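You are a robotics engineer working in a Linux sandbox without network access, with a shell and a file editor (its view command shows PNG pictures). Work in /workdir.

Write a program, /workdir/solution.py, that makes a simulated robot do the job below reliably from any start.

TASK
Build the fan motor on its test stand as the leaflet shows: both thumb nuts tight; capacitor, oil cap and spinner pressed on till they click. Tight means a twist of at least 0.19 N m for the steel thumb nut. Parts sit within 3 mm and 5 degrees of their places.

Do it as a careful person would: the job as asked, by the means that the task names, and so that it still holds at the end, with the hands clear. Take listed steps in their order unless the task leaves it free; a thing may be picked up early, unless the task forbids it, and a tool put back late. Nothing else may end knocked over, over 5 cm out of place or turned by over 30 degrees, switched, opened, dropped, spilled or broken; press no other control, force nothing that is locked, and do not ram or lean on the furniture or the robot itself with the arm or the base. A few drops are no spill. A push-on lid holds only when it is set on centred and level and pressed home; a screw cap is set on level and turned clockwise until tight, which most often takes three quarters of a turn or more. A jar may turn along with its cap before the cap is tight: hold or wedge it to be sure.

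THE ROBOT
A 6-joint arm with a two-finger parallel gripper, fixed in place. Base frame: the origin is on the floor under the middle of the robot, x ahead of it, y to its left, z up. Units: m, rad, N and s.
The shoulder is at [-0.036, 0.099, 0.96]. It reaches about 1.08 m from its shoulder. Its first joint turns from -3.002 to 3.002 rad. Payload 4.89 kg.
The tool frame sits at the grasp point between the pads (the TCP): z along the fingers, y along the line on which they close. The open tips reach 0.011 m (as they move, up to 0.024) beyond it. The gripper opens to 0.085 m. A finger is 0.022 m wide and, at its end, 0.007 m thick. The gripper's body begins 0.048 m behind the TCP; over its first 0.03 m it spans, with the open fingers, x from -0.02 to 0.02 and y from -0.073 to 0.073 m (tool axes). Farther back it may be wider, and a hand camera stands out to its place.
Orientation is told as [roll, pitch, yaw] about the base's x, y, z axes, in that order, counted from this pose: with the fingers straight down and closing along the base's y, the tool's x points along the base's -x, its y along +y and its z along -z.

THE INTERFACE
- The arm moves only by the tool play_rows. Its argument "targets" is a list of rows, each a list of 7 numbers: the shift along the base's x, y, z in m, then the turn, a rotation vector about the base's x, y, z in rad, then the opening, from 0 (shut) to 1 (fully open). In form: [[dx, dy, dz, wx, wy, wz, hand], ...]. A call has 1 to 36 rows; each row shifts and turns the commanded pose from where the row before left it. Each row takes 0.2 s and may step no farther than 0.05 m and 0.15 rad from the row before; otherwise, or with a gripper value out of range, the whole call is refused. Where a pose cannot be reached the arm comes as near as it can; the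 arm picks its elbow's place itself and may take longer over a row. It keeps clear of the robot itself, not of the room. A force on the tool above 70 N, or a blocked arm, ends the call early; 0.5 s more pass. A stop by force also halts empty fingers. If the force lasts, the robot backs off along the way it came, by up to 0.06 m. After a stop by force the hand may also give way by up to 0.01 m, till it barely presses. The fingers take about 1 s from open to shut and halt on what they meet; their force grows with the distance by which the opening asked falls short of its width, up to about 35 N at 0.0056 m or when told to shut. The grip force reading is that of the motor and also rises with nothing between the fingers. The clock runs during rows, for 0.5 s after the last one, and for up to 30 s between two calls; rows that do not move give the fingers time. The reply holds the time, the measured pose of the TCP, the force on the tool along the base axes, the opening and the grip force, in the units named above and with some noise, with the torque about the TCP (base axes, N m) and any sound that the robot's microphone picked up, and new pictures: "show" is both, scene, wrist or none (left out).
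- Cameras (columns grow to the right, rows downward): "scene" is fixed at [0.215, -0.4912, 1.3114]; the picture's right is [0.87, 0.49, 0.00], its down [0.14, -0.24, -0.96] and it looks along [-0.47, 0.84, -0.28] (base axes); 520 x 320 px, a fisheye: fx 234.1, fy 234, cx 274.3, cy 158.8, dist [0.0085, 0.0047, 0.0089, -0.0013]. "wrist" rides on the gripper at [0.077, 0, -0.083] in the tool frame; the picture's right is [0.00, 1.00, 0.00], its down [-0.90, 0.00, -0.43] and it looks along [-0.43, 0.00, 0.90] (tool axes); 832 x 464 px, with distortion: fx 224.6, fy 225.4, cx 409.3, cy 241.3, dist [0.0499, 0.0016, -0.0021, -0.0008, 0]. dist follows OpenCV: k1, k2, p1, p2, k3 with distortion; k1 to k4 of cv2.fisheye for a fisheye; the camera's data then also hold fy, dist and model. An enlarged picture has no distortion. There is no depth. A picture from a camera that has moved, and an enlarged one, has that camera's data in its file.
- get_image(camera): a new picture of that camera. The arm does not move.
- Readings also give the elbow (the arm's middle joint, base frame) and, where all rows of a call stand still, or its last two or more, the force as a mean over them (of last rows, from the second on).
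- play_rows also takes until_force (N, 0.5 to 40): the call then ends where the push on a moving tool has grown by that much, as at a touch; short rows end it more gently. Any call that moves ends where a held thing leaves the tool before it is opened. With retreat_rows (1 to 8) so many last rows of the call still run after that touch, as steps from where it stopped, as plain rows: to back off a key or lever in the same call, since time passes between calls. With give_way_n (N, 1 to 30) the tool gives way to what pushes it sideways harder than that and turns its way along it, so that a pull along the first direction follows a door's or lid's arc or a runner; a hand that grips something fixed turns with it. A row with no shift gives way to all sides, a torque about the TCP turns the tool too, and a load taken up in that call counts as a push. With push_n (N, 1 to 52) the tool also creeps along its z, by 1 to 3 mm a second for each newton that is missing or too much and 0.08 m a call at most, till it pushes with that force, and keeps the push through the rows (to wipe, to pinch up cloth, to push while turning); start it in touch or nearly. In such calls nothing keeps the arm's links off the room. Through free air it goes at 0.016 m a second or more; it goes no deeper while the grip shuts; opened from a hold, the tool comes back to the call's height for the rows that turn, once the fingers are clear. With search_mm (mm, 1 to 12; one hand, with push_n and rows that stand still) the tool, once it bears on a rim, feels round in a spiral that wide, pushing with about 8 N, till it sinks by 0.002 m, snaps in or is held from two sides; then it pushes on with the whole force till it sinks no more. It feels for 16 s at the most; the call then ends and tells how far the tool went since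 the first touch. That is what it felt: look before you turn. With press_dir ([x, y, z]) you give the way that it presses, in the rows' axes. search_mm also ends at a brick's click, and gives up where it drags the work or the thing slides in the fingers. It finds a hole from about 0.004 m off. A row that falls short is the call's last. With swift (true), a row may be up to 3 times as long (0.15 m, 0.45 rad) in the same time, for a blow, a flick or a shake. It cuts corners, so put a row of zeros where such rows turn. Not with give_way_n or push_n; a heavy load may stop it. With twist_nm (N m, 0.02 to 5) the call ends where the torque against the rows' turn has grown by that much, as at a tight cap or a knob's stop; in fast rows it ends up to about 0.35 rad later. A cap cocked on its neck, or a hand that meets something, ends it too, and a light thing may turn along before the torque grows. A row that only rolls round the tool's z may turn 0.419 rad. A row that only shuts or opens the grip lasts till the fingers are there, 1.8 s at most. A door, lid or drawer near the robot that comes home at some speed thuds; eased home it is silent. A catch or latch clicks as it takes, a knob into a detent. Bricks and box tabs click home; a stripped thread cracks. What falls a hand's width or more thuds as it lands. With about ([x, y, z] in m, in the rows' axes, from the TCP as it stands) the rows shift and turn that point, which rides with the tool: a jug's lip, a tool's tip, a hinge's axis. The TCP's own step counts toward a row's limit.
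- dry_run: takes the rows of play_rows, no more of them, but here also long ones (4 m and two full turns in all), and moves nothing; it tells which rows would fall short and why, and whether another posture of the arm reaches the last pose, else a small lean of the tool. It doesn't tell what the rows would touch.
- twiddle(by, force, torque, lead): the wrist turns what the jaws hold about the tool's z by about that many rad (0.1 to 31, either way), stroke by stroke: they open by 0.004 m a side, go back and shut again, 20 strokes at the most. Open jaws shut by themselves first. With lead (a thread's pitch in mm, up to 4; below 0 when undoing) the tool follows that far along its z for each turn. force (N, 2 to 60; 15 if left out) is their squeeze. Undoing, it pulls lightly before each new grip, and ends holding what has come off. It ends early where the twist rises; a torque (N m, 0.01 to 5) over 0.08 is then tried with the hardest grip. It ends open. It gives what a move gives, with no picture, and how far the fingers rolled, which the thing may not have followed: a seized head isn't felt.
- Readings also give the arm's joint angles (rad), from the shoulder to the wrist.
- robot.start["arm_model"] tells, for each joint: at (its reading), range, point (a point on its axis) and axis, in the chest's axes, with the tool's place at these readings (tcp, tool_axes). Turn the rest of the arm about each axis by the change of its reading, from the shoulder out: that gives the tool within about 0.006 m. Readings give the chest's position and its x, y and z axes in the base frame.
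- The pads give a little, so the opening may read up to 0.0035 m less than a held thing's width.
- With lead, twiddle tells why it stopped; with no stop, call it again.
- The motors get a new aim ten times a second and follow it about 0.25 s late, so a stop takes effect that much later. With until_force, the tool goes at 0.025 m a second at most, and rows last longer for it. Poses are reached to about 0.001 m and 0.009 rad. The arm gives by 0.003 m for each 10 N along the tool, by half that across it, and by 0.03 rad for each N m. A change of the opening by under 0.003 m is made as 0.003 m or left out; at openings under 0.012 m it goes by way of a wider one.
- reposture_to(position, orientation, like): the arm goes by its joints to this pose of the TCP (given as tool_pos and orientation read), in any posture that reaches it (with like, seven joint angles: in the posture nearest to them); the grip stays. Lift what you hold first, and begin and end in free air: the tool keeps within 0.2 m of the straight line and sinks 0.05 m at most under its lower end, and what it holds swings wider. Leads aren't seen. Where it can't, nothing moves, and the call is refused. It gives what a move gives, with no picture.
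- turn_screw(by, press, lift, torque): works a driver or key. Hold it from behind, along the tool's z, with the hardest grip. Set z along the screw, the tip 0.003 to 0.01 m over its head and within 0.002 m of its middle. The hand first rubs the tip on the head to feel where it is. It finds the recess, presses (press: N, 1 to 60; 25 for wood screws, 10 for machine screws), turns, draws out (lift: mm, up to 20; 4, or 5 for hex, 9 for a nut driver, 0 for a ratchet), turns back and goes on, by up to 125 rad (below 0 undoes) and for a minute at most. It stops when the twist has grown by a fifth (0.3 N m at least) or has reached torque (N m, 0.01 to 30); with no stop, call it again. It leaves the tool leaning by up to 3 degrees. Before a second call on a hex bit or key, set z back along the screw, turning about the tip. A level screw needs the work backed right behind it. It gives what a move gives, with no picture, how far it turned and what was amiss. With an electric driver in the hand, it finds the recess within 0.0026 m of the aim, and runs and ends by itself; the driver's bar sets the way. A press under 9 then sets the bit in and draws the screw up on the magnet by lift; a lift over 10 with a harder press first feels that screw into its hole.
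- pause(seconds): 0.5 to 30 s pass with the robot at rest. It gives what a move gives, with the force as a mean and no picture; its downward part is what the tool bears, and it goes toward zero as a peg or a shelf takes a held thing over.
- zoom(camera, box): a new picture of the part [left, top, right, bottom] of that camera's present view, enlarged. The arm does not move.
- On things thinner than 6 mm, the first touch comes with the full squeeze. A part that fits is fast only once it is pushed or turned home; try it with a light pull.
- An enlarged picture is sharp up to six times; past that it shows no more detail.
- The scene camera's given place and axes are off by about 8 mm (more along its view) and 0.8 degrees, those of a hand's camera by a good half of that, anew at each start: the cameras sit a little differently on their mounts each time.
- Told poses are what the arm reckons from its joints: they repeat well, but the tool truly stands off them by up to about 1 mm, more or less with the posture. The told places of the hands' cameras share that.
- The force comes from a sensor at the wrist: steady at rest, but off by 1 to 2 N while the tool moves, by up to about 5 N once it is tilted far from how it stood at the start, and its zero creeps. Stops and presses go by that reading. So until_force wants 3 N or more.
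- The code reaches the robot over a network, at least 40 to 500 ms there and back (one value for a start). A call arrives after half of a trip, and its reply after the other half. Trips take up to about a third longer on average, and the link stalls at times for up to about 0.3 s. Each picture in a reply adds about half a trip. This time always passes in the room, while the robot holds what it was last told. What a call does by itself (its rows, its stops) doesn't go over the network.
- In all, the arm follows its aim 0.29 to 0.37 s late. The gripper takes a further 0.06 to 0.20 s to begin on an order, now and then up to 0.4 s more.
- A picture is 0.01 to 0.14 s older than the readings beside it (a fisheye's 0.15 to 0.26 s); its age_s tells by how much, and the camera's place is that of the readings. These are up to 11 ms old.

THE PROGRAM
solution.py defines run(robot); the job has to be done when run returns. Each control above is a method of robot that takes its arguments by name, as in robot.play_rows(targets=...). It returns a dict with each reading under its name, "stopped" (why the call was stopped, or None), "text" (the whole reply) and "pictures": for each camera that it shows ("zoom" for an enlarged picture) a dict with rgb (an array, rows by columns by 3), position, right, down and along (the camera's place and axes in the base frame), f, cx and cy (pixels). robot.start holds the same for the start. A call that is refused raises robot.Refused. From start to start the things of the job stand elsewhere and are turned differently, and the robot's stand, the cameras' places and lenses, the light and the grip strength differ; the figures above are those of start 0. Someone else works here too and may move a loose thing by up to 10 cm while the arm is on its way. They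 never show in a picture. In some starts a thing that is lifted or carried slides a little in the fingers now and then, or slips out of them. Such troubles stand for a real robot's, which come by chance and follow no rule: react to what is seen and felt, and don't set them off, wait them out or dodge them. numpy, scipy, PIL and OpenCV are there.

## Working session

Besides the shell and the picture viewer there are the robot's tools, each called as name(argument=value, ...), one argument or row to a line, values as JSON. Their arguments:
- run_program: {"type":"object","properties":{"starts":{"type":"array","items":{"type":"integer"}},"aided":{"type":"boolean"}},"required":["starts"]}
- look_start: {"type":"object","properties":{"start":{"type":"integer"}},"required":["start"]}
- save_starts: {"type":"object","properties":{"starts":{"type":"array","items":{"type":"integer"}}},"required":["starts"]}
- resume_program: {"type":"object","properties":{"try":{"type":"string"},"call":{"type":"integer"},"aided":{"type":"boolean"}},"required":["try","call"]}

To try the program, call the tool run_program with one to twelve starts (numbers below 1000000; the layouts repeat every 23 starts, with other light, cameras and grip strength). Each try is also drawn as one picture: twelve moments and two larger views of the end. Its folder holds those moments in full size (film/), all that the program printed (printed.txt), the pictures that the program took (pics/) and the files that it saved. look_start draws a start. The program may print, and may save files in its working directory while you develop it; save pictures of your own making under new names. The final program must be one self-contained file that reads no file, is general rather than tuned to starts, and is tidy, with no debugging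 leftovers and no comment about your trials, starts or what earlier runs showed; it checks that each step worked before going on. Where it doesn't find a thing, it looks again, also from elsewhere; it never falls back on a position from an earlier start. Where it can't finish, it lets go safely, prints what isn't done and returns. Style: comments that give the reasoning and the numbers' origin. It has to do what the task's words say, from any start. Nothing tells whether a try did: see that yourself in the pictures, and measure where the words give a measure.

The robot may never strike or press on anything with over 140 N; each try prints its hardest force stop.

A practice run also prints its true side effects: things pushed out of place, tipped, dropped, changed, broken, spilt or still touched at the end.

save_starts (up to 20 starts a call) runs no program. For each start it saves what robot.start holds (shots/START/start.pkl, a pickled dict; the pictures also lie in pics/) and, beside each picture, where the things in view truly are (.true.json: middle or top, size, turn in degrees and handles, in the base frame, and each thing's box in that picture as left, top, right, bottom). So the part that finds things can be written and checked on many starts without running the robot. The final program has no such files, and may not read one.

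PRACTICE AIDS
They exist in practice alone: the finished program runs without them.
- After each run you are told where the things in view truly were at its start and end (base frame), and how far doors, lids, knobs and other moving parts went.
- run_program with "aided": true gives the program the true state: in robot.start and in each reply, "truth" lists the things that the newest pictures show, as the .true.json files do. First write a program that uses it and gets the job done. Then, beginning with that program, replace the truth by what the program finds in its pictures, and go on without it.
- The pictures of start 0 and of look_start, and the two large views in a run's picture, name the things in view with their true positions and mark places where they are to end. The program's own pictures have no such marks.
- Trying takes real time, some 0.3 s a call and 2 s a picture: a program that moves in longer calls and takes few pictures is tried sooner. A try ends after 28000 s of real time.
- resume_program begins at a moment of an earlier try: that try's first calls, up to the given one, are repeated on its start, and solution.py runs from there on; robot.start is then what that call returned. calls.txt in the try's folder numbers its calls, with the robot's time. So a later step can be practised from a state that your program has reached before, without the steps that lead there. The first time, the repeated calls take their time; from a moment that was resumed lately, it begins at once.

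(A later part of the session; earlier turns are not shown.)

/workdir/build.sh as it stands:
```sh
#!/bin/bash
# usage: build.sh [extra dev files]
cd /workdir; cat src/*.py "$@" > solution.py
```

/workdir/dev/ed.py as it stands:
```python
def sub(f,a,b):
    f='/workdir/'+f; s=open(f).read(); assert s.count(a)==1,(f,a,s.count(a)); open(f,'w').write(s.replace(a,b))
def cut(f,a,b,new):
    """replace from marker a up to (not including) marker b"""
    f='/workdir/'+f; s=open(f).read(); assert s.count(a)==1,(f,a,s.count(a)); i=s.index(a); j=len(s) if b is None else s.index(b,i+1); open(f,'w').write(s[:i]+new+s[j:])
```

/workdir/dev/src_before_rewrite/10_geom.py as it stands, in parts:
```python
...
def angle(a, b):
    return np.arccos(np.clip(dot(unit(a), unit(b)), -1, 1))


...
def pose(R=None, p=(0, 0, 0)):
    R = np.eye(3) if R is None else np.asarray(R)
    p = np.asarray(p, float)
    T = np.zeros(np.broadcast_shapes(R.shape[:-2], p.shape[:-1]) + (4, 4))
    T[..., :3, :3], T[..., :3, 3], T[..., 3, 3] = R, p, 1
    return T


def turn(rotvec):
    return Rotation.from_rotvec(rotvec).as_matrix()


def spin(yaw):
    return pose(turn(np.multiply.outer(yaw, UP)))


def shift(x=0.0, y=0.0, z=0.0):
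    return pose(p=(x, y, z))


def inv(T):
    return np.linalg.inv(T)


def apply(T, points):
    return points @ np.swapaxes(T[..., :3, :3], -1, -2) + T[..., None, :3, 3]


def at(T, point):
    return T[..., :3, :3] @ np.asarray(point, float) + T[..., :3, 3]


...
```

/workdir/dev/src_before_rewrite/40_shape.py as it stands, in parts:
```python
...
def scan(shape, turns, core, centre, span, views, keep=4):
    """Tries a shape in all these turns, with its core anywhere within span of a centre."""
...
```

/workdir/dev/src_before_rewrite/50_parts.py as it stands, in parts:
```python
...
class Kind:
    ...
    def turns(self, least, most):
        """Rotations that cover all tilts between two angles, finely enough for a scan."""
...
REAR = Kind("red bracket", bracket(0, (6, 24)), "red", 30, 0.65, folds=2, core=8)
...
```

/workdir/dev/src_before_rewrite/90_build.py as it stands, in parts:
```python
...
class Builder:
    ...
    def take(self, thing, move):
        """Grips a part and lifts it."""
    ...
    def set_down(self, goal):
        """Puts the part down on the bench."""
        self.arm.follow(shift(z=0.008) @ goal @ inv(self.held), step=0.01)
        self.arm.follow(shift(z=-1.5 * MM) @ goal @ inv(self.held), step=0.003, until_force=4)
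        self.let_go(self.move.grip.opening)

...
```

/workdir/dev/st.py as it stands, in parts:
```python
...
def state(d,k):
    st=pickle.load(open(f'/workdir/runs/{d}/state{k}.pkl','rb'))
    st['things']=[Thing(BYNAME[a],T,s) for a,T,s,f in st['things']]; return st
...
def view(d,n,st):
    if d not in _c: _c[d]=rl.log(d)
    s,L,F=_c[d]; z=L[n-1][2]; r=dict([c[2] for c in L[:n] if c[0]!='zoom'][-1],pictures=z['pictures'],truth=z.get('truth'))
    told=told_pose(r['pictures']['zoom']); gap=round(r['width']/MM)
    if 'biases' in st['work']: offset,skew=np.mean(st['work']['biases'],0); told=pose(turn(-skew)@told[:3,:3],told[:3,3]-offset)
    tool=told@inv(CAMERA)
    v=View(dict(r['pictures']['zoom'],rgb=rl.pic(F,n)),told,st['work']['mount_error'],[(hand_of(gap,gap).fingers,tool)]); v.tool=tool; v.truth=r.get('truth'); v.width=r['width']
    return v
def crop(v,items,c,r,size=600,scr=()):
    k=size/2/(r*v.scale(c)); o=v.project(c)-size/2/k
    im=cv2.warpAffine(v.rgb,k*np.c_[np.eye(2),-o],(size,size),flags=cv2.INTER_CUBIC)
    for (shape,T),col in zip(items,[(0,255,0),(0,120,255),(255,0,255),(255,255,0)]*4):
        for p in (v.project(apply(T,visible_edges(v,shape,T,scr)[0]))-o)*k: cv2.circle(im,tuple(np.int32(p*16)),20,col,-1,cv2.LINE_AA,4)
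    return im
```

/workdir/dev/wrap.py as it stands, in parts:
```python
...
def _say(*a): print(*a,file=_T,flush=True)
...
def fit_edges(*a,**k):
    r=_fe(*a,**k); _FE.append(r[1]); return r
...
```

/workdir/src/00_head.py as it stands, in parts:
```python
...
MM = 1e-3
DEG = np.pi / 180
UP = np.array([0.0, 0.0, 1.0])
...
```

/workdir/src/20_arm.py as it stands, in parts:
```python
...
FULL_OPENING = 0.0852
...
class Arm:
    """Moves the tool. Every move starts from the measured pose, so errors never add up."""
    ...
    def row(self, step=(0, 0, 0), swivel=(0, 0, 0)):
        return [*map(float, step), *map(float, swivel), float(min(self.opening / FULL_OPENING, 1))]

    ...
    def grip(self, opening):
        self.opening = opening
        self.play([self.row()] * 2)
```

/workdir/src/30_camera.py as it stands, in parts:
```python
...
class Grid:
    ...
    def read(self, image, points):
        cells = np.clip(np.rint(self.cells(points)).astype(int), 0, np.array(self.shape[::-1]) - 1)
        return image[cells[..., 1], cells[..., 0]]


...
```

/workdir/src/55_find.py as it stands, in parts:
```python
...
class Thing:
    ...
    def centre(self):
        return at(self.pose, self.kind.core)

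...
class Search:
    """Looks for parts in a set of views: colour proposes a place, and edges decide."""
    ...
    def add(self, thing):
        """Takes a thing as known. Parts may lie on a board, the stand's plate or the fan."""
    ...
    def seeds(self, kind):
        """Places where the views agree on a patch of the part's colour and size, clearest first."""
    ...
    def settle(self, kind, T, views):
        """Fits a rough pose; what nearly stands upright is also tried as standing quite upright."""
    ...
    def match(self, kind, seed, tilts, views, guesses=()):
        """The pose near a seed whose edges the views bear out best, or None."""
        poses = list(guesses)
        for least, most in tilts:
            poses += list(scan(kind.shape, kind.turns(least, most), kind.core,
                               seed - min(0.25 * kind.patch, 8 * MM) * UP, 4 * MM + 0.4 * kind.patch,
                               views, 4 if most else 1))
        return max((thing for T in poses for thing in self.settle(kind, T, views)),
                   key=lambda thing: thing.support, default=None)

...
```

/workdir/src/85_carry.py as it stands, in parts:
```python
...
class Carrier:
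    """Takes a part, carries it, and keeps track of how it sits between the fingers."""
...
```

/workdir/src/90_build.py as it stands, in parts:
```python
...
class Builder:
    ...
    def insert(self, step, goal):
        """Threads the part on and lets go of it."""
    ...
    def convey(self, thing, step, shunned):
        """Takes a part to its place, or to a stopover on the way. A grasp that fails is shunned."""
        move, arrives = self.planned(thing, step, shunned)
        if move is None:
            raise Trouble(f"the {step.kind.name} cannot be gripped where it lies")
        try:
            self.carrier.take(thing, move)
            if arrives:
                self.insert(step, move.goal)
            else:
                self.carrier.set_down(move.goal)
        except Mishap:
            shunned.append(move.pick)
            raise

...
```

```bash
cd /workdir; sed -n 110,283p src/40_shape.py; cat dev/st.py; cat dev/rl.py
```

```text
        x, y, z = np.moveaxis(points, -1, 0)
        dx, dy, dz = np.moveaxis(eye - points, -1, 0) + 1e-9
        hidden = np.zeros(dx.shape, bool)

        def crosses(low, high, enter, leave):
            a, b = (low + skin - z) / dz, (high - skin - z) / dz
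            return (np.maximum(np.maximum(np.minimum(a, b), enter), 0)
                    < np.minimum(np.minimum(np.maximum(a, b), leave), 1))

        for cx, cy, r, low, high in self.tubes:
            a, b = dx * dx + dy * dy, (x - cx) * dx + (y - cy) * dy
            half = np.sqrt(np.maximum(b * b - a * ((x - cx) ** 2 + (y - cy) ** 2 - (r - skin) ** 2), 0))
            hidden |= crosses(low, high, (-b - half) / a, (-b + half) / a)
        for outline, low, high in self.blocks:
            enter, leave = 0.0, 1.0
            for corner, (ey, ex) in zip(outline, unit(np.roll(outline, -1, 0) - outline) * [-1, 1]):
                rate = dx * ex + dy * ey
                t = ((corner[0] - x) * ex + (corner[1] - y) * ey - skin) / rate
                enter = np.maximum(enter, np.where(rate < 0, t, 0))
                leave = np.minimum(leave, np.where(rate > 0, t, 1))
            hidden |= crosses(low, high, enter, leave)
        return hidden


def hidden(view, points, screens):
    """Which points the fingers or some (shape, pose) pairs hide in a view."""
    return np.any([np.zeros(len(points), bool)] + [
        shape.hides(apply(inv(T), points), at(inv(T), view.eye)) for shape, T in (*screens, *view.screens)], 0)


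def visible_edges(view, shape, T, screens=()):
    """The edges that a view shows, in the shape's own frame."""
    points, along = shape.edges(at(inv(T), view.eye))
    shown = along.any(1) & view.shows(view.project(apply(T, points)), -10)
    if shown.any():
        shown[shown] = ~hidden(view, apply(T, points[shown]), screens)
    return points[shown], along[shown]


def outline_in(view, T, points, along):
    """Edges in a view: their points, pixels, normals and lengths in pixels."""
    pixels = view.project(apply(T, points))
    run = (view.project(apply(T, points + 0.01 * along)) - pixels) * 100
    length = np.linalg.norm(run, axis=-1) * view.shows(pixels)
    return apply(T, points), pixels, unit(run[..., ::-1] * [-1, 1]), length


def nearest_edge(view, pixels, normals, reach):
    """Along each normal: how many pixels off the likeliest edge lies, and how clear it is (0..1)."""
    offsets = np.arange(-reach - 2, reach + 3.0)
    line = pixels[:, None] + offsets[:, None] * normals[:, None]
    left, middle, right = (sample(view.tone, line + k * normals[:, None, ::-1] * [-1, 1])
                           for k in (-2, 0, 2))
    tone = (left + middle + right) / 3
    across = np.linalg.norm(tone[:, 3:-1] - tone[:, 1:-3], axis=2)
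    along = np.linalg.norm((right - left)[:, 2:-2], axis=2) / 2
    # Grain makes steps of up to 0.025; an edge more than some 25 degrees askew is another one.
    clear = np.clip((across - 0.025) / 0.1, 0, 1) * np.clip(2.5 - 4 * along / (across + 1e-6), 0, 1)
    # The edge's place is read on the plain scale; the logarithm would draw it to the dark side.
    slope = np.linalg.norm(np.exp(tone[:, 2:]) - np.exp(tone[:, :-2]), axis=2)
    clear *= (slope[:, 1:-1] >= slope[:, :-2]) & (slope[:, 1:-1] > slope[:, 2:])
    best = (clear * np.exp(-(offsets[2:-2] / reach) ** 2)).argmax(1)
    rows = np.arange(len(best))
    fine = peak_offset(*(slope[rows, best + k] for k in range(3)))
    return best - reach + np.clip(fine, -0.5, 0.5), clear[rows, best]


def fit_edges(shape, T, views, reach=3 * MM, stiffness=None, screens=(), rounds=7):
    """Draws a pose onto the edges in the views; returns it with the edges' support.

    stiffness holds the pose to its start: one over the expected error, for three shifts and
    three turns in the base frame. screens are (shape, pose) pairs that may hide it.
    The support is the share of its edges that the views bear out.
    """
    hold = np.diag([1 / 0.03] * 3 + [1 / 0.5] * 3) if stiffness is None else stiffness
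    hold = hold.T @ hold
    moved = np.zeros(6)
    for k, band in enumerate(np.r_[np.geomspace(reach, 0.5 * MM, rounds - 1), 0.5 * MM]):
        if k % 4 == 0:
            edges = [visible_edges(view, shape, T, screens) for view in views]
        centre = at(T, shape.middle)
        terms, found, total = [], 0.0, 0.0
        for view, shown in zip(views, edges):
            if len(shown[0]) < 8:
                continue
            outline = outline_in(view, T, *shown)
            points, pixels, normals, length = (v[outline[3] > 0.3] for v in outline)
            if len(points) < 8:
                continue
            scale = view.scale(centre)
            width = max(band * scale, 2.0)
            off, clear = nearest_edge(view, pixels, normals, int(np.ceil(width)))
            flat = (pixels - view.centre) / view.f
            pull = np.c_[normals, -dot(normals, flat)] @ view.pose[:3, :3].T * view.scale(points)[:, None]
            terms.append((np.c_[pull, np.cross(points - centre, pull)], off, clear * length, width, scale))
            found += np.sum(length / scale * clear * np.exp(-(off / (0.6 * width)) ** 2))
            total += np.sum(length / scale)
        step = np.zeros(6)
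        for _ in range(4):
            H, g = hold.copy(), -hold @ moved
            for J, off, weight, width, scale in terms:
                # Each edge point counts as good to 0.5 mm for each millimetre of its length.
                w = weight / (1 + ((off - J @ step) / (0.35 * width)) ** 2) / scale ** 3 / (0.5 * MM) ** 2 / MM
                H += (J.T * w) @ J
                g += (J.T * w) @ off
            step = np.linalg.solve(H, g)
        moved += step
        T = pose(turn(step[3:]), centre + step[:3]) @ shift(*-centre) @ T
    # A few stray edges must not vouch for a thing that is all but hidden.
    return T, found / max(total, 0.035 * len(views))


def play_of(shape, T, pivot, shifts, turns):
    """The stiffness for fit_edges of a pose that may be off by these shifts, and by these
    rotation vectors about a pivot, and hardly in any other way."""
    lever = at(T, shape.middle) - pivot
    moves = np.array([[*s, 0, 0, 0] for s in shifts] + [[*np.cross(t, lever), *t] for t in turns])
    return np.linalg.inv(np.linalg.cholesky(moves.T @ moves + np.diag([0.1 * MM] * 3 + [0.002] * 3) ** 2))


def edge_responses(view, centre, cell, half):
    """Around a point, at one pixel to the cell: how clearly an edge runs each of eight ways."""
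    k = 1 / (cell * view.scale(centre))
    corner = view.project(centre) - half / k
    tone = cv2.GaussianBlur(view.tone, (0, 0), 0.4 / k) if k < 0.7 else view.tone
    tone = cv2.warpAffine(tone, k * np.c_[np.eye(2), -corner], (2 * half + 1,) * 2,
                          borderMode=cv2.BORDER_REPLICATE)
    gx, gy = (cv2.Sobel(tone, cv2.CV_32F, *d) / 4 for d in ((1, 0), (0, 1)))
    xx, xy, yy = dot(gx, gx), dot(gx, gy), dot(gy, gy)
    clear = np.clip((np.sqrt(xx + yy) - 0.04) / 0.14, 0, 1)
    maps = []
    for c, s, _ in heading(np.arange(8) * np.pi / 8):
        share = (c * c * xx + 2 * c * s * xy + s * s * yy) / (xx + yy + 1e-9)
        found = np.float32(clear * share ** 6)
        maps.append(0.4 * found + 0.6 * cv2.dilate(found, np.ones((3, 3))))
    return np.uint8(255 * np.array(maps)), corner, k


def scan(shape, turns, core, centre, span, views, keep=4):
    """Tries a shape in all these turns, with its core anywhere within span of a centre."""
    cell = np.clip(shape.radius / 18, 0.8 * MM, 3 * MM)
    steps = int(np.ceil(span / cell))
    offsets = cell * np.mgrid[(slice(-steps, steps + 1),) * 3].reshape(3, -1).T
    offsets = offsets[np.linalg.norm(offsets, axis=1) <= 1.05 * steps * cell]
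    poses = pose(turns, centre - turns @ core)
    scores = np.zeros((len(poses), len(offsets)), np.float32)
    reach = steps + 2
    for view in views:
        half = int(1.3 * (shape.radius + np.linalg.norm(core - shape.middle)) / cell) + reach
        maps, corner, k = edge_responses(view, centre, cell, half)
        patches = np.lib.stride_tricks.sliding_window_view(maps, (2 * reach + 1,) * 2, (1, 2))
        moves = (view.project(centre + offsets) - view.project(centre)) * k
        du, dv = np.clip(np.rint(moves).astype(int) + reach, 0, 2 * reach).T
        for first in range(0, len(poses), 200):
            lot = poses[first:first + 200]
            _, pixels, normals, length = outline_in(view, lot, *shape.edges(at(inv(lot), view.eye)))
            # Each outline is thinned to 64 points, evenly by length.
            run = np.cumsum(length, axis=1)
            picks = (run[:, None] < run[:, -1:, None] * (np.arange(64)[:, None] + 0.5) / 64).sum(2)
            pixels, normals = (np.take_along_axis(v, picks[..., None], 1) for v in (pixels, normals))
            way = np.rint(np.arctan2(normals[..., 1], normals[..., 0]) * 8 / np.pi).astype(int) % 8
            u, v = np.clip(np.rint((pixels - corner) * k).astype(int) - reach, 0, 2 * (half - reach)).T
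            share = patches[way, v.T, u.T].sum(1, dtype=np.uint16)[:, dv, du] / (64 * 255)
            scores[first:first + 200] += (share - 0.25) * np.sqrt(run[:, -1:] * k)
    place, best = scores.argmax(1), scores.max(1)
    poses[:, :3, 3] += offsets[place]
    probes = apply(poses, shape.middle + shape.radius * np.array([[0, 0, 0], [1, 0, 0], [0, 0, 1]]))
    chosen = []
    while len(chosen) < keep and np.isfinite(best).any():
        chosen.append(best.argmax())
        best[np.linalg.norm(probes - probes[chosen[-1]], axis=2).max(1) < 0.4 * shape.radius] = -np.inf
    return poses[chosen]


from draw import *
import rl
def state(d,k):
    st=pickle.load(open(f'/workdir/runs/{d}/state{k}.pkl','rb'))
    st['things']=[Thing(BYNAME[a],T,s) for a,T,s,f in st['things']]; return st
_c={}
def view(d,n,st):
    if d not in _c: _c[d]=rl.log(d)
    s,L,F=_c[d]; z=L[n-1][2]; r=dict([c[2] for c in L[:n] if c[0]!='zoom'][-1],pictures=z['pictures'],truth=z.get('truth'))
    told=told_pose(r['pictures']['zoom']); gap=round(r['width']/MM)
    if 'biases' in st['work']: offset,skew=np.mean(st['work']['biases'],0); told=pose(turn(-skew)@told[:3,:3],told[:3,3]-offset)
    tool=told@inv(CAMERA)
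    v=View(dict(r['pictures']['zoom'],rgb=rl.pic(F,n)),told,st['work']['mount_error'],[(hand_of(gap,gap).fingers,tool)]); v.tool=tool; v.truth=r.get('truth'); v.width=r['width']
    return v
def crop(v,items,c,r,size=600,scr=()):
    k=size/2/(r*v.scale(c)); o=v.project(c)-size/2/k
    im=cv2.warpAffine(v.rgb,k*np.c_[np.eye(2),-o],(size,size),flags=cv2.INTER_CUBIC)
    for (shape,T),col in zip(items,[(0,255,0),(0,120,255),(255,0,255),(255,255,0)]*4):
        for p in (v.project(apply(T,visible_edges(v,shape,T,scr)[0]))-o)*k: cv2.circle(im,tuple(np.int32(p*16)),20,col,-1,cv2.LINE_AA,4)
    return im
"""run logs"""
import pickle,glob,cv2,numpy as np
def log(d):
    st,L=pickle.load(open(f'/workdir/runs/{d}/log.pkl','rb'))
    files=sorted(glob.glob(f'/workdir/runs/{d}/pics/*_zoom.png'),key=lambda f:int(f.split('/')[-1].split('_')[0]))
    zs=[i for i,c in enumerate(L) if c[0]=='zoom']
    return st,L,{i+1:f for i,f in zip(zs,files[-len(zs):])}
def pic(F,n): return cv2.imread(F[n])[...,::-1].copy()
if __name__=='__main__':
    import sys; sys.path.insert(0,'/workdir/dev'); from mont import mont
    st,L,F=log(sys.argv[1]); ns=[int(a) for a in sys.argv[2:]]
    ims=[pic(F,n) for n in ns]; print([i.shape for i in ims])
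    mont(ims,2 if len(ims)<=6 else 3,'/tmp/m.png',(760,424) if len(ims)<=6 else (560,312))
```

```bash
cd /workdir/dev; export OMP_NUM_THREADS=1 OPENBLAS_NUM_THREADS=1; cat > t51.py <<'E'
from ws import *
d='027_start33'; st=state(d,3); s,L,F=rl.log(d); zs=[n for n in F if 220-182<n<=227-182]; print(zs)
views=[view(d,n,st) for n in zs]; things=st['things']; others=[t for t in things if t.kind is not REAR]
T0=shift(.8463,.14405,.78275)@spin(144.8*DEG)@pose(turn([140.8*DEG,0,0]))
tr=[t for t in views[-1].truth if 'red' in t['name']][0]; print(tr)
S=Search(views,st['work']['bench'],st['work']['cast'],others,sought=REAR)
seed=at(T0,REAR.core); print(seed,S.seeds(REAR)[:3])
out=[]
for lo,hi in np.vstack(REAR.tilts):
    t0=time.time(); P=scan(REAR.shape,REAR.turns(lo,hi),REAR.core,seed-7.5*MM*UP,4*MM+.4*REAR.patch,views,12); t1=time.time()
    R=[(max([t.support for t in S.settle(REAR,T,views)],default=0),T) for T in P]
    print(lo/DEG,'%.1f %.1f'%(t1-t0,time.time()-t1),' '.join('%.2f/%.0f'%(s,angle(T[:3,2],UP)/DEG) for s,T in R)); out+=R
out.sort(key=lambda r:-r[0]); T=S.settle(REAR,out[0][1],views)[0].pose
cv2.imwrite('/tmp/a.png',np.hstack([crop(v,[(REAR.shape,T)],at(T,REAR.core),.07) for v in views])[...,::-1])
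E
python3 t51.py
```

```text
[42, 45]
{'name': 'red rear bracket', 'centre': [0.844, 0.14, 0.772], 'size': [0.088, 0.036, 0.024], 'yaw': 145.0, 'tilt': 121, 'foot_top_z': [0.751, 0.794]}
[0.8492 0.1482 0.7766] [array([0.863 , 0.1342, 0.768 ])]
0.0 0.5 0.7 0.00/0 0.11/20 0.00/20 0.00/20 0.00/20 0.00/20 0.00/20 0.00/20 0.00/20 0.05/20 0.00/20 0.05/0
20.0 2.4 0.7 0.42/60 0.00/50 0.00/60 0.00/40 0.00/20 0.08/20 0.00/60 0.00/50 0.00/50 0.00/30 0.00/40 0.00/30
59.99999999999999 3.5 0.7 0.42/60 0.00/90 0.00/100 0.00/100 0.00/60 0.00/100 0.00/60 0.00/80 0.00/60 0.00/80 0.00/100 0.00/60
100.0 3.6 0.7 0.76/123 0.00/100 0.00/157 0.00/100 0.00/134 0.00/123 0.00/111 0.00/146 0.00/111 0.00/100 0.00/169 0.00/169
```

View /tmp/a.png

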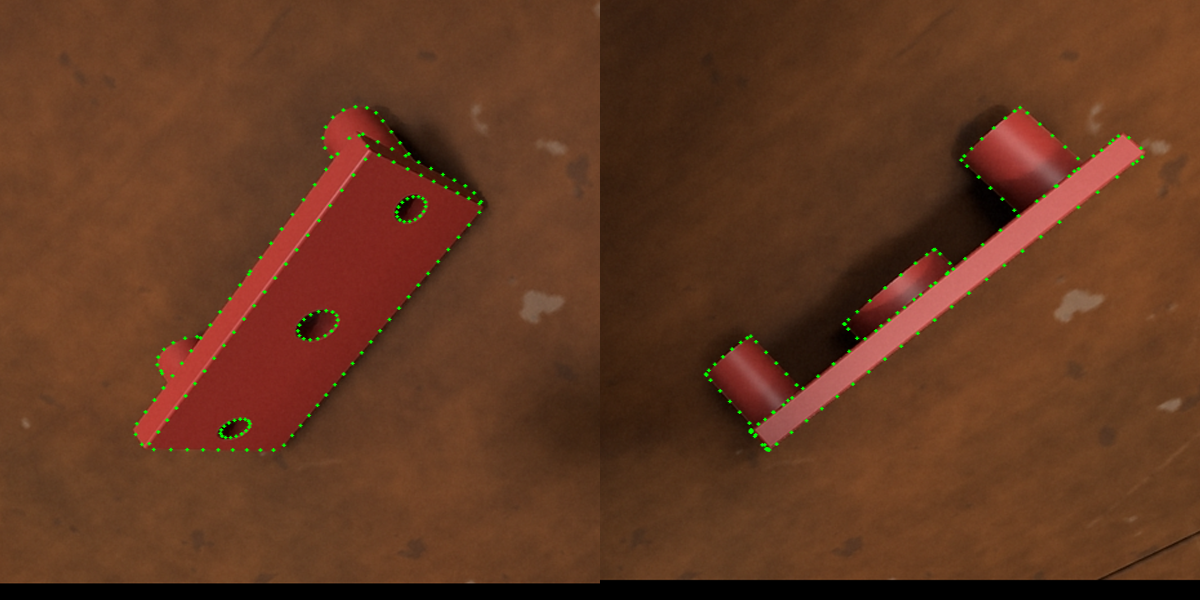

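```bash
cd /workdir/dev; export OMP_NUM_THREADS=1 OPENBLAS_NUM_THREADS=1; cat >> t51.py <<'E'
print('low',(apply(T,REAR.shape.skin)[:,2].min()-S.bench)/MM)
rng=np.random.default_rng(0)
for _ in range(12):
    sd=seed+rng.normal(0,2*MM,3); P=scan(REAR.shape,REAR.turns(100*DEG,np.pi),REAR.core,sd-7.5*MM*UP,4*MM+.4*REAR.patch,views,4)
    R=[fit_edges(REAR.shape,T,views,REAR.shape.radius/14) for T in P]
    print(' '.join('%.2f/%.0f/%.1f'%(s,angle(T[:3,2],UP)/DEG,(apply(T,REAR.shape.skin)[:,2].min()-S.bench)/MM) for T,s in R))
E
python3 t51.py | tail -13
```

```text
low -0.7006444245903909
0.76/120/-0.7 0.21/123/-24.0 0.40/121/-14.8 0.31/99/-3.3
0.36/121/-8.4 0.32/100/-4.9 0.28/154/-20.6 0.30/136/-4.0
0.36/121/-8.4 0.23/123/-23.2 0.24/154/-20.3 0.33/130/-9.2
0.76/120/-0.7 0.28/154/-20.6 0.32/99/-4.9 0.30/105/-5.7
0.76/120/-0.7 0.28/98/-5.6 0.24/141/-15.3 0.26/111/-2.6
0.76/120/-0.7 0.37/121/-12.9 0.32/99/-4.9 0.33/130/-9.3
0.76/120/-0.7 0.24/117/-1.9 0.13/122/-24.9 0.29/140/-3.9
0.76/120/-0.7 0.32/99/-4.9 0.31/112/-2.6 0.21/123/-31.1
0.76/120/-0.7 0.25/152/-14.7 0.32/108/-9.0 0.14/130/-17.6
0.77/120/-0.7 0.28/98/-5.5 0.28/154/-20.6 0.20/134/-10.3
0.76/120/-0.7 0.28/100/-5.4 0.26/114/-9.1 0.28/154/-20.6
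0.76/120/-0.7 0.20/116/-15.6 0.26/124/-23.2 0.30/102/-4.7
```

```bash
cd /workdir; python3 - <<'E'
import sys; sys.path.insert(0,'dev')
from ed import *
f='src/40_shape.py'
sub(f,'''def scan(shape, turns, core, centre, span, views, keep=4):
    """Tries a shape in all these turns, with its core anywhere within span of a centre."""''','''def scan(shape, turns, core, centre, span, views, keep=4, floor=-np.inf):
    """Tries a shape in all these turns, with its core anywhere within span of a centre and
    nothing of it well below a floor."""''')
sub(f,'''    place, best = scores.argmax(1), scores.max(1)
''','''    lowest = (poses[:, 2, :3] @ shape.sparse.T).min(1) + poses[:, 2, 3]
    scores[lowest[:, None] + offsets[:, 2] < floor - 2 * MM - shape.radius / 12] = -np.inf
    place, best = scores.argmax(1), scores.max(1)
''')
sub(f,'''.max(1) < 0.4 * shape.radius] = -np.inf''','''.max(1) < min(0.4 * shape.radius, 0.01)] = -np.inf''')
sub('src/55_find.py','''views, 4 if most else 1))''','''views, (8 if kind.folds else 4) if most else 1, self.bench))''')
E
cd dev; export OMP_NUM_THREADS=1 OPENBLAS_NUM_THREADS=1; sed -i 's/views,4)$/views,8,S.bench)/; s/range(12)/range(24)/' t51.py; python3 t51.py | tail -24; cat t10.py
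```

```text
0.76/120/-0.7 0.76/120/-0.6 0.76/120/-0.7 0.44/121/-5.2 0.31/99/-3.3 0.29/140/-3.9 0.16/120/-5.5 0.28/121/-9.2
0.77/120/-0.7 0.76/120/-0.6 0.76/120/-0.7 0.44/121/-5.9 0.32/100/-4.9 0.30/136/-4.0 0.32/112/-2.6 0.23/122/-7.4
0.76/120/-0.7 0.76/120/-0.6 0.76/121/-0.6 0.44/121/-5.9 0.17/128/-4.0 0.30/136/-4.0 0.19/102/-3.5 0.32/105/1.6
0.76/120/-0.7 0.76/120/-0.6 0.75/121/-0.6 0.44/121/-5.9 0.32/100/-4.9 0.24/122/-7.7 0.09/113/-4.9 0.13/120/-8.6
0.76/120/-0.7 0.76/120/-0.6 0.43/130/-4.0 0.38/121/-3.3 0.29/103/-4.6 0.45/121/-6.0 0.29/122/-8.8 0.26/111/-2.6
0.76/120/-0.7 0.76/120/-0.6 0.76/121/-0.6 0.44/121/-5.9 0.30/103/-4.5 0.29/140/-3.9 0.18/103/-3.2 0.23/112/-2.8
0.76/120/-0.7 0.76/120/-0.6 0.26/130/0.6 0.24/117/-1.9 0.31/136/-4.0 0.24/113/2.4 0.44/121/-6.2 0.26/122/-8.0
0.76/120/-0.7 0.76/120/-0.6 0.76/121/-0.6 0.44/121/-5.9 0.32/99/-4.9 0.31/112/-2.6 0.14/123/-4.7 0.11/119/-10.1
0.76/120/-0.7 0.76/120/-0.6 0.76/121/-0.6 0.44/121/-5.3 0.15/101/-1.9 0.22/121/-9.7 0.19/109/-7.7 0.29/140/-3.9
0.77/120/-0.7 0.76/120/-0.6 0.76/120/-0.7 0.44/121/-4.9 0.28/98/-5.5 0.28/122/-5.3 0.44/120/-5.5 0.16/117/-3.1
0.76/120/-0.7 0.76/121/-0.6 0.42/121/-3.3 0.28/100/-5.4 0.36/121/-6.0 0.29/120/-1.6 0.21/122/-7.1 0.18/103/-3.2
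0.76/120/-0.7 0.76/120/-0.6 0.72/121/-0.7 0.30/102/-4.7 0.31/144/3.9 0.21/118/-10.4 0.28/122/-7.9 0.44/121/-5.2
0.76/120/-0.7 0.76/120/-0.6 0.77/120/-0.7 0.38/121/-5.8 0.28/100/-5.4 0.18/118/-3.9 0.30/136/-4.0 0.11/123/-4.5
0.76/120/-0.7 0.76/120/-0.6 0.41/130/-4.0 0.30/103/-4.6 0.13/119/-7.9 0.33/105/-3.9 0.20/120/-4.9 0.29/140/-3.9
0.76/120/-0.6 0.76/120/-0.7 0.42/130/-4.0 0.76/120/-0.7 0.32/99/-4.9 0.20/120/-6.3 0.30/136/-4.0 0.18/123/-6.7
0.76/120/-0.7 0.76/120/-0.6 0.76/120/-0.7 0.30/102/-4.8 0.32/133/-4.1 0.17/129/-4.9 0.23/121/-9.6 0.44/121/-5.4
0.76/120/-0.7 0.18/129/-4.9 0.76/120/-0.6 0.30/136/-4.0 0.28/109/-2.8 0.33/105/-3.9 0.11/123/-5.1 0.44/121/-6.2
0.76/120/-0.7 0.76/120/-0.7 0.41/121/-6.1 0.30/120/-1.8 0.44/121/-4.9 0.29/100/-5.3 0.18/102/-2.9 0.68/121/-0.7
0.76/120/-0.7 0.76/120/-0.6 0.44/121/-5.3 0.73/121/-0.6 0.32/99/-4.9 0.18/123/-5.6 0.28/141/-3.7 0.27/111/-2.6
0.76/120/-0.7 0.76/120/-0.6 0.76/121/-0.6 0.16/101/0.7 0.44/121/-6.2 0.18/107/-8.0 0.28/141/-3.7 0.15/98/-6.4
0.76/120/-0.7 0.76/120/-0.6 0.77/120/-0.7 0.44/121/-5.9 0.31/100/-4.9 0.29/140/-3.9 0.30/111/-6.9 0.19/102/-2.8
0.76/120/-0.7 0.76/120/-0.6 0.41/130/-4.0 0.31/102/-4.7 0.44/121/-5.5 0.16/117/-6.3 0.14/119/-8.7 0.77/120/-0.7
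0.76/120/-0.7 0.31/133/-4.2 0.30/120/-1.8 0.29/140/-3.9 0.29/107/-3.0 0.14/113/-2.4 0.44/121/-4.8 0.11/99/-1.7
0.76/120/-0.7 0.76/120/-0.6 0.41/130/-4.0 0.28/100/-5.4 0.44/121/-5.9 0.26/122/-4.8 0.31/133/-4.0 0.33/105/-3.9
from draw import *
import lib
lib.DEBUG='-v' in sys.argv
bp=pickle.load(open('dev/boards.pkl','rb'))
for n in [int(a) for a in sys.argv[1:] if a!='-v']:
    d=load(n); vs=d['survey']; fits=pickle.load(open(f'dev/cal/fit{n}.pkl','rb')); t0=time.time(); rep=[]
    S=Search(vs,d['z'],cast_by_bench([v.rgb for v in vs])); S.complete([(STAND,1)]); c2=cast_by_stand(vs,S.known[0].pose)
    S=Search(vs,d['z'],c2,S.known); S.complete([(b,1) for b in BOARDS]); t1=time.time(); S.complete(KIT); known=S.known
    for K,cnt in KIT:
        if sum(t.kind is K for t in known)<cnt: rep.append('MISSING '+K.name)
    for K,T,t in [(kind_of(t['name']),T,t) for nm,T,s,t in fits]+[(BOARDS[k],bp[n,k],None) for k in (0,1)]:
        c=[th for th in known if th.kind is K]
        if not c: rep.append('no '+K.name); continue
        th=min(c,key=lambda th:np.linalg.norm(th.centre-at(T,K.core))); e=np.linalg.norm(th.centre-at(T,K.core))/MM; a=angle(T[:3,2-2*K.fixed],th.pose[:3,2-2*K.fixed])/DEG
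        if K.reversible: a=min(a,180-a)
        if K is SPINNER: a=abs(angle(th.pose[:3,2],UP)/DEG-t['tilt']); e=max(0,e-4)
        if e>2 or a>4: rep.append('%s e%.1f a%.0f s%.2f'%(K.name,e,a,th.support))
    print(n,'t',round(t1-t0),round(time.time()-t1),' '.join('%s%d'%(t.kind.name.split()[-1][:3],100*t.support) for t in known if t.support<t.kind.clear+.03),rep,flush=True)
    pickle.dump((c2,[(t.kind.name,t.pose,t.support) for t in known]),open(f'dev/cal/found{n}.pkl','wb'))
```

```bash
cd /workdir; export OMP_NUM_THREADS=1 OPENBLAS_NUM_THREADS=1; cat > dev/drop.py <<'E'

# ---- dev fault injection: let go of a part in mid carry, to practise the recovery
_RNG=np.random.default_rng(int(_tm.time()*1e3)%100000+_os.getpid()); _DONE=set(); _ARMED=[None]
_bring=Carrier.bring
def _b(s,goal):
    k=sum(t.fitted for t in s.work.things)
    if k not in _DONE:
        _DONE.add(k)
        if _RNG.uniform()<float(open('/workdir/dev/drop.txt').read()): _ARMED[0]=[int(_RNG.uniform()<.5),s]
    try: return _bring(s,goal)
    finally: _ARMED[0]=None
Carrier.bring=_b
_play=Arm.play
def _p(s,rows,**o):
    A=_ARMED[0]
    if A is None or len(rows)<3: return _play(s,rows,**o)
    if A[0]: A[0]=0; return _play(s,rows,**o)
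    c=A[1]; _ARMED[0]=None; k=int(_RNG.integers(0,max(len(rows)-2,1))); op=min((c.move.grip.opening+.004)/FULL_OPENING,1)
    rows=[r if i<k else r[:6]+[op] for i,r in enumerate(rows[:k+3])]; _play(s,rows)
    _say('  DROP %s at %s'%(c.thing.kind.name,at(inv(c.work.stand.pose)@c.part,c.thing.kind.core)/MM)); _play(s,[s.row()]*2); return False
Arm.play=_p
E
echo 0.6 > dev/drop.txt; ./build.sh dev/wrap.py dev/drop.py; (timeout 570 python3 dev/t10.py 0 1 2 3 4 5 6 7 8 9 10 11 > /tmp/o1 & timeout 570 python3 dev/t10.py 12 13 14 15 16 17 18 19 20 21 22 > /tmp/o2; wait); cat /tmp/o1 /tmp/o2
```

```text
0 t 14 38 cap77 rot48 cap60 bea69 []
1 t 14 31 rot49 []
2 t 16 54 rot46 ['rotor e2.5 a1 s0.46']
3 t 12 34 spi62 mou67 []
4 t 11 23  []
5 t 8 92  ['MISSING silver bracket', 'no silver bracket']
6 t 10 53 boa42 bra62 bea72 bea72 cap61 spa56 rot37 ['spacer e0.8 a4 s0.57']
7 t 13 29 nut57 ['spinner e0.0 a5 s0.76']
8 t 13 31 bea55 []
12 t 16 58 cap56 spa57 rot45 []
13 t 12 87 bra38 bea46 ['red bracket e4.0 a0 s0.39']
14 t 14 45 rot41 []
15 t 10 20 spi64 []
16 t 8 42 rot43 mou50 ['rubber mount e198.0 a56 s0.50']
17 t 10 40 rot49 mou64 ['MISSING thumb nut', 'thumb nut e278.3 a8 s0.76']
18 t 10 26  []
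19 t 11 25  []
20 t 11 49 bea72 rot34 []
21 t 9 44 rot39 ['rotor e2.2 a1 s0.40']
```

```bash
cd /workdir; export OMP_NUM_THREADS=1 OPENBLAS_NUM_THREADS=1; ls runs/027_start33 | head -20; cat dev/lib.py | head -20; cp src/40_shape.py /tmp/40.py; cp src/55_find.py /tmp/55.py; python3 - <<'E'
import sys; sys.path.insert(0,'dev')
from ed import *
sub('src/40_shape.py','min(0.4 * shape.radius, 0.01)','0.4 * shape.radius')
sub('src/55_find.py','''views, (8 if kind.folds else 4) if most else 1, self.bench))''','''views, 4 if most else 1))''')
E
(timeout 570 python3 dev/t10.py 5 13 > /tmp/o1 & timeout 570 python3 dev/t10.py 16 17 20 > /tmp/o2; wait); cat /tmp/o1 /tmp/o2; cp /tmp/40.py src/40_shape.py; cp /tmp/55.py src/55_find.py
```

```text
calls.txt
film
film.png
ground.pkl
holds.pkl
log.pkl
pics
printed.txt
solution.py
state3.pkl
state4.pkl
trace.txt
import glob, pickle, time, sys, os
sys.path.insert(0,'/workdir/dev')
from mont import mont
for _f in sorted(glob.glob('/workdir/src/*.py')): exec(compile(open(_f).read(), _f, 'exec'))
np.set_printoptions(precision=4, suppress=True, linewidth=170)
def load(n):
    d=pickle.load(open(glob.glob(f'/workdir/runs/01[01]_start{n}/log.pkl')[0],'rb'))
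    for l in d['log']:
        l['pic']['rgb']=cv2.imdecode(np.frombuffer(l['pic']['rgb'],np.uint8),1)
    cal=f'/workdir/dev/cal/{n}.pkl'
    c=pickle.load(open(cal,'rb')) if os.path.exists(cal) else None
    for l in d['log'][1:]: l['view']=View(l['pic'],told_pose(l['pic']),c[0] if c else np.eye(4))
    d['survey']=[l['view'] for l in d['log'] if l['tag'] in('survey','cal')]
    if c:
        for v,p in zip(d['survey'],c[2]): v.pose=p
        d['z']=c[1]; d['mount']=c[0]
    th={}
    for l in [d['start']]+d['log']:
        for t in l['truth'] or []: th[t['name'],tuple(t['centre'])]=t
    d['things']=list(th.values())
5 t 15 97  ['MISSING silver bracket', 'no silver bracket']
13 t 11 76 bra37 bea46 ['red bracket e2.8 a4 s0.37']
16 t 16 48 rot43 mou50 ['rubber mount e198.0 a56 s0.50']
17 t 11 58 rot46 mou64 ['MISSING thumb nut', 'thumb nut e278.3 a8 s0.76']
20 t 13 51 bea72 rot31 ['rotor e3.1 a5 s0.31']
```

```bash
cd /workdir; ./build.sh dev/wrap.py dev/drop.py
grep -n "relaid" src/*.py
```

```text
src/55_find.py:95:        self.relaid = False    # its last move brought it no nearer to upright
src/60_room.py:304:        for aside in () if thing.relaid else (-45, 0, 45):
```

```bash
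cd /workdir; python3 - <<'E'
import sys; sys.path.insert(0,'dev')
from ed import *
sub('src/90_build.py','''        try:
            self.carrier.take(thing, move)
            if arrives:
                self.insert(step, move.goal)
            else:
                self.carrier.set_down(move.goal)
''','''        tilt, thing.relaid = thing.tilt, False
        try:
            self.carrier.take(thing, move)
            if arrives:
                self.insert(step, move.goal)
            else:
                self.carrier.set_down(move.goal)
                thing.relaid = thing.tilt > max(tilt - 20 * DEG, 50 * DEG)
''')
E
./build.sh dev/wrap.py dev/drop.py; python3 -c "import solution"
```

```text
(no output)
```

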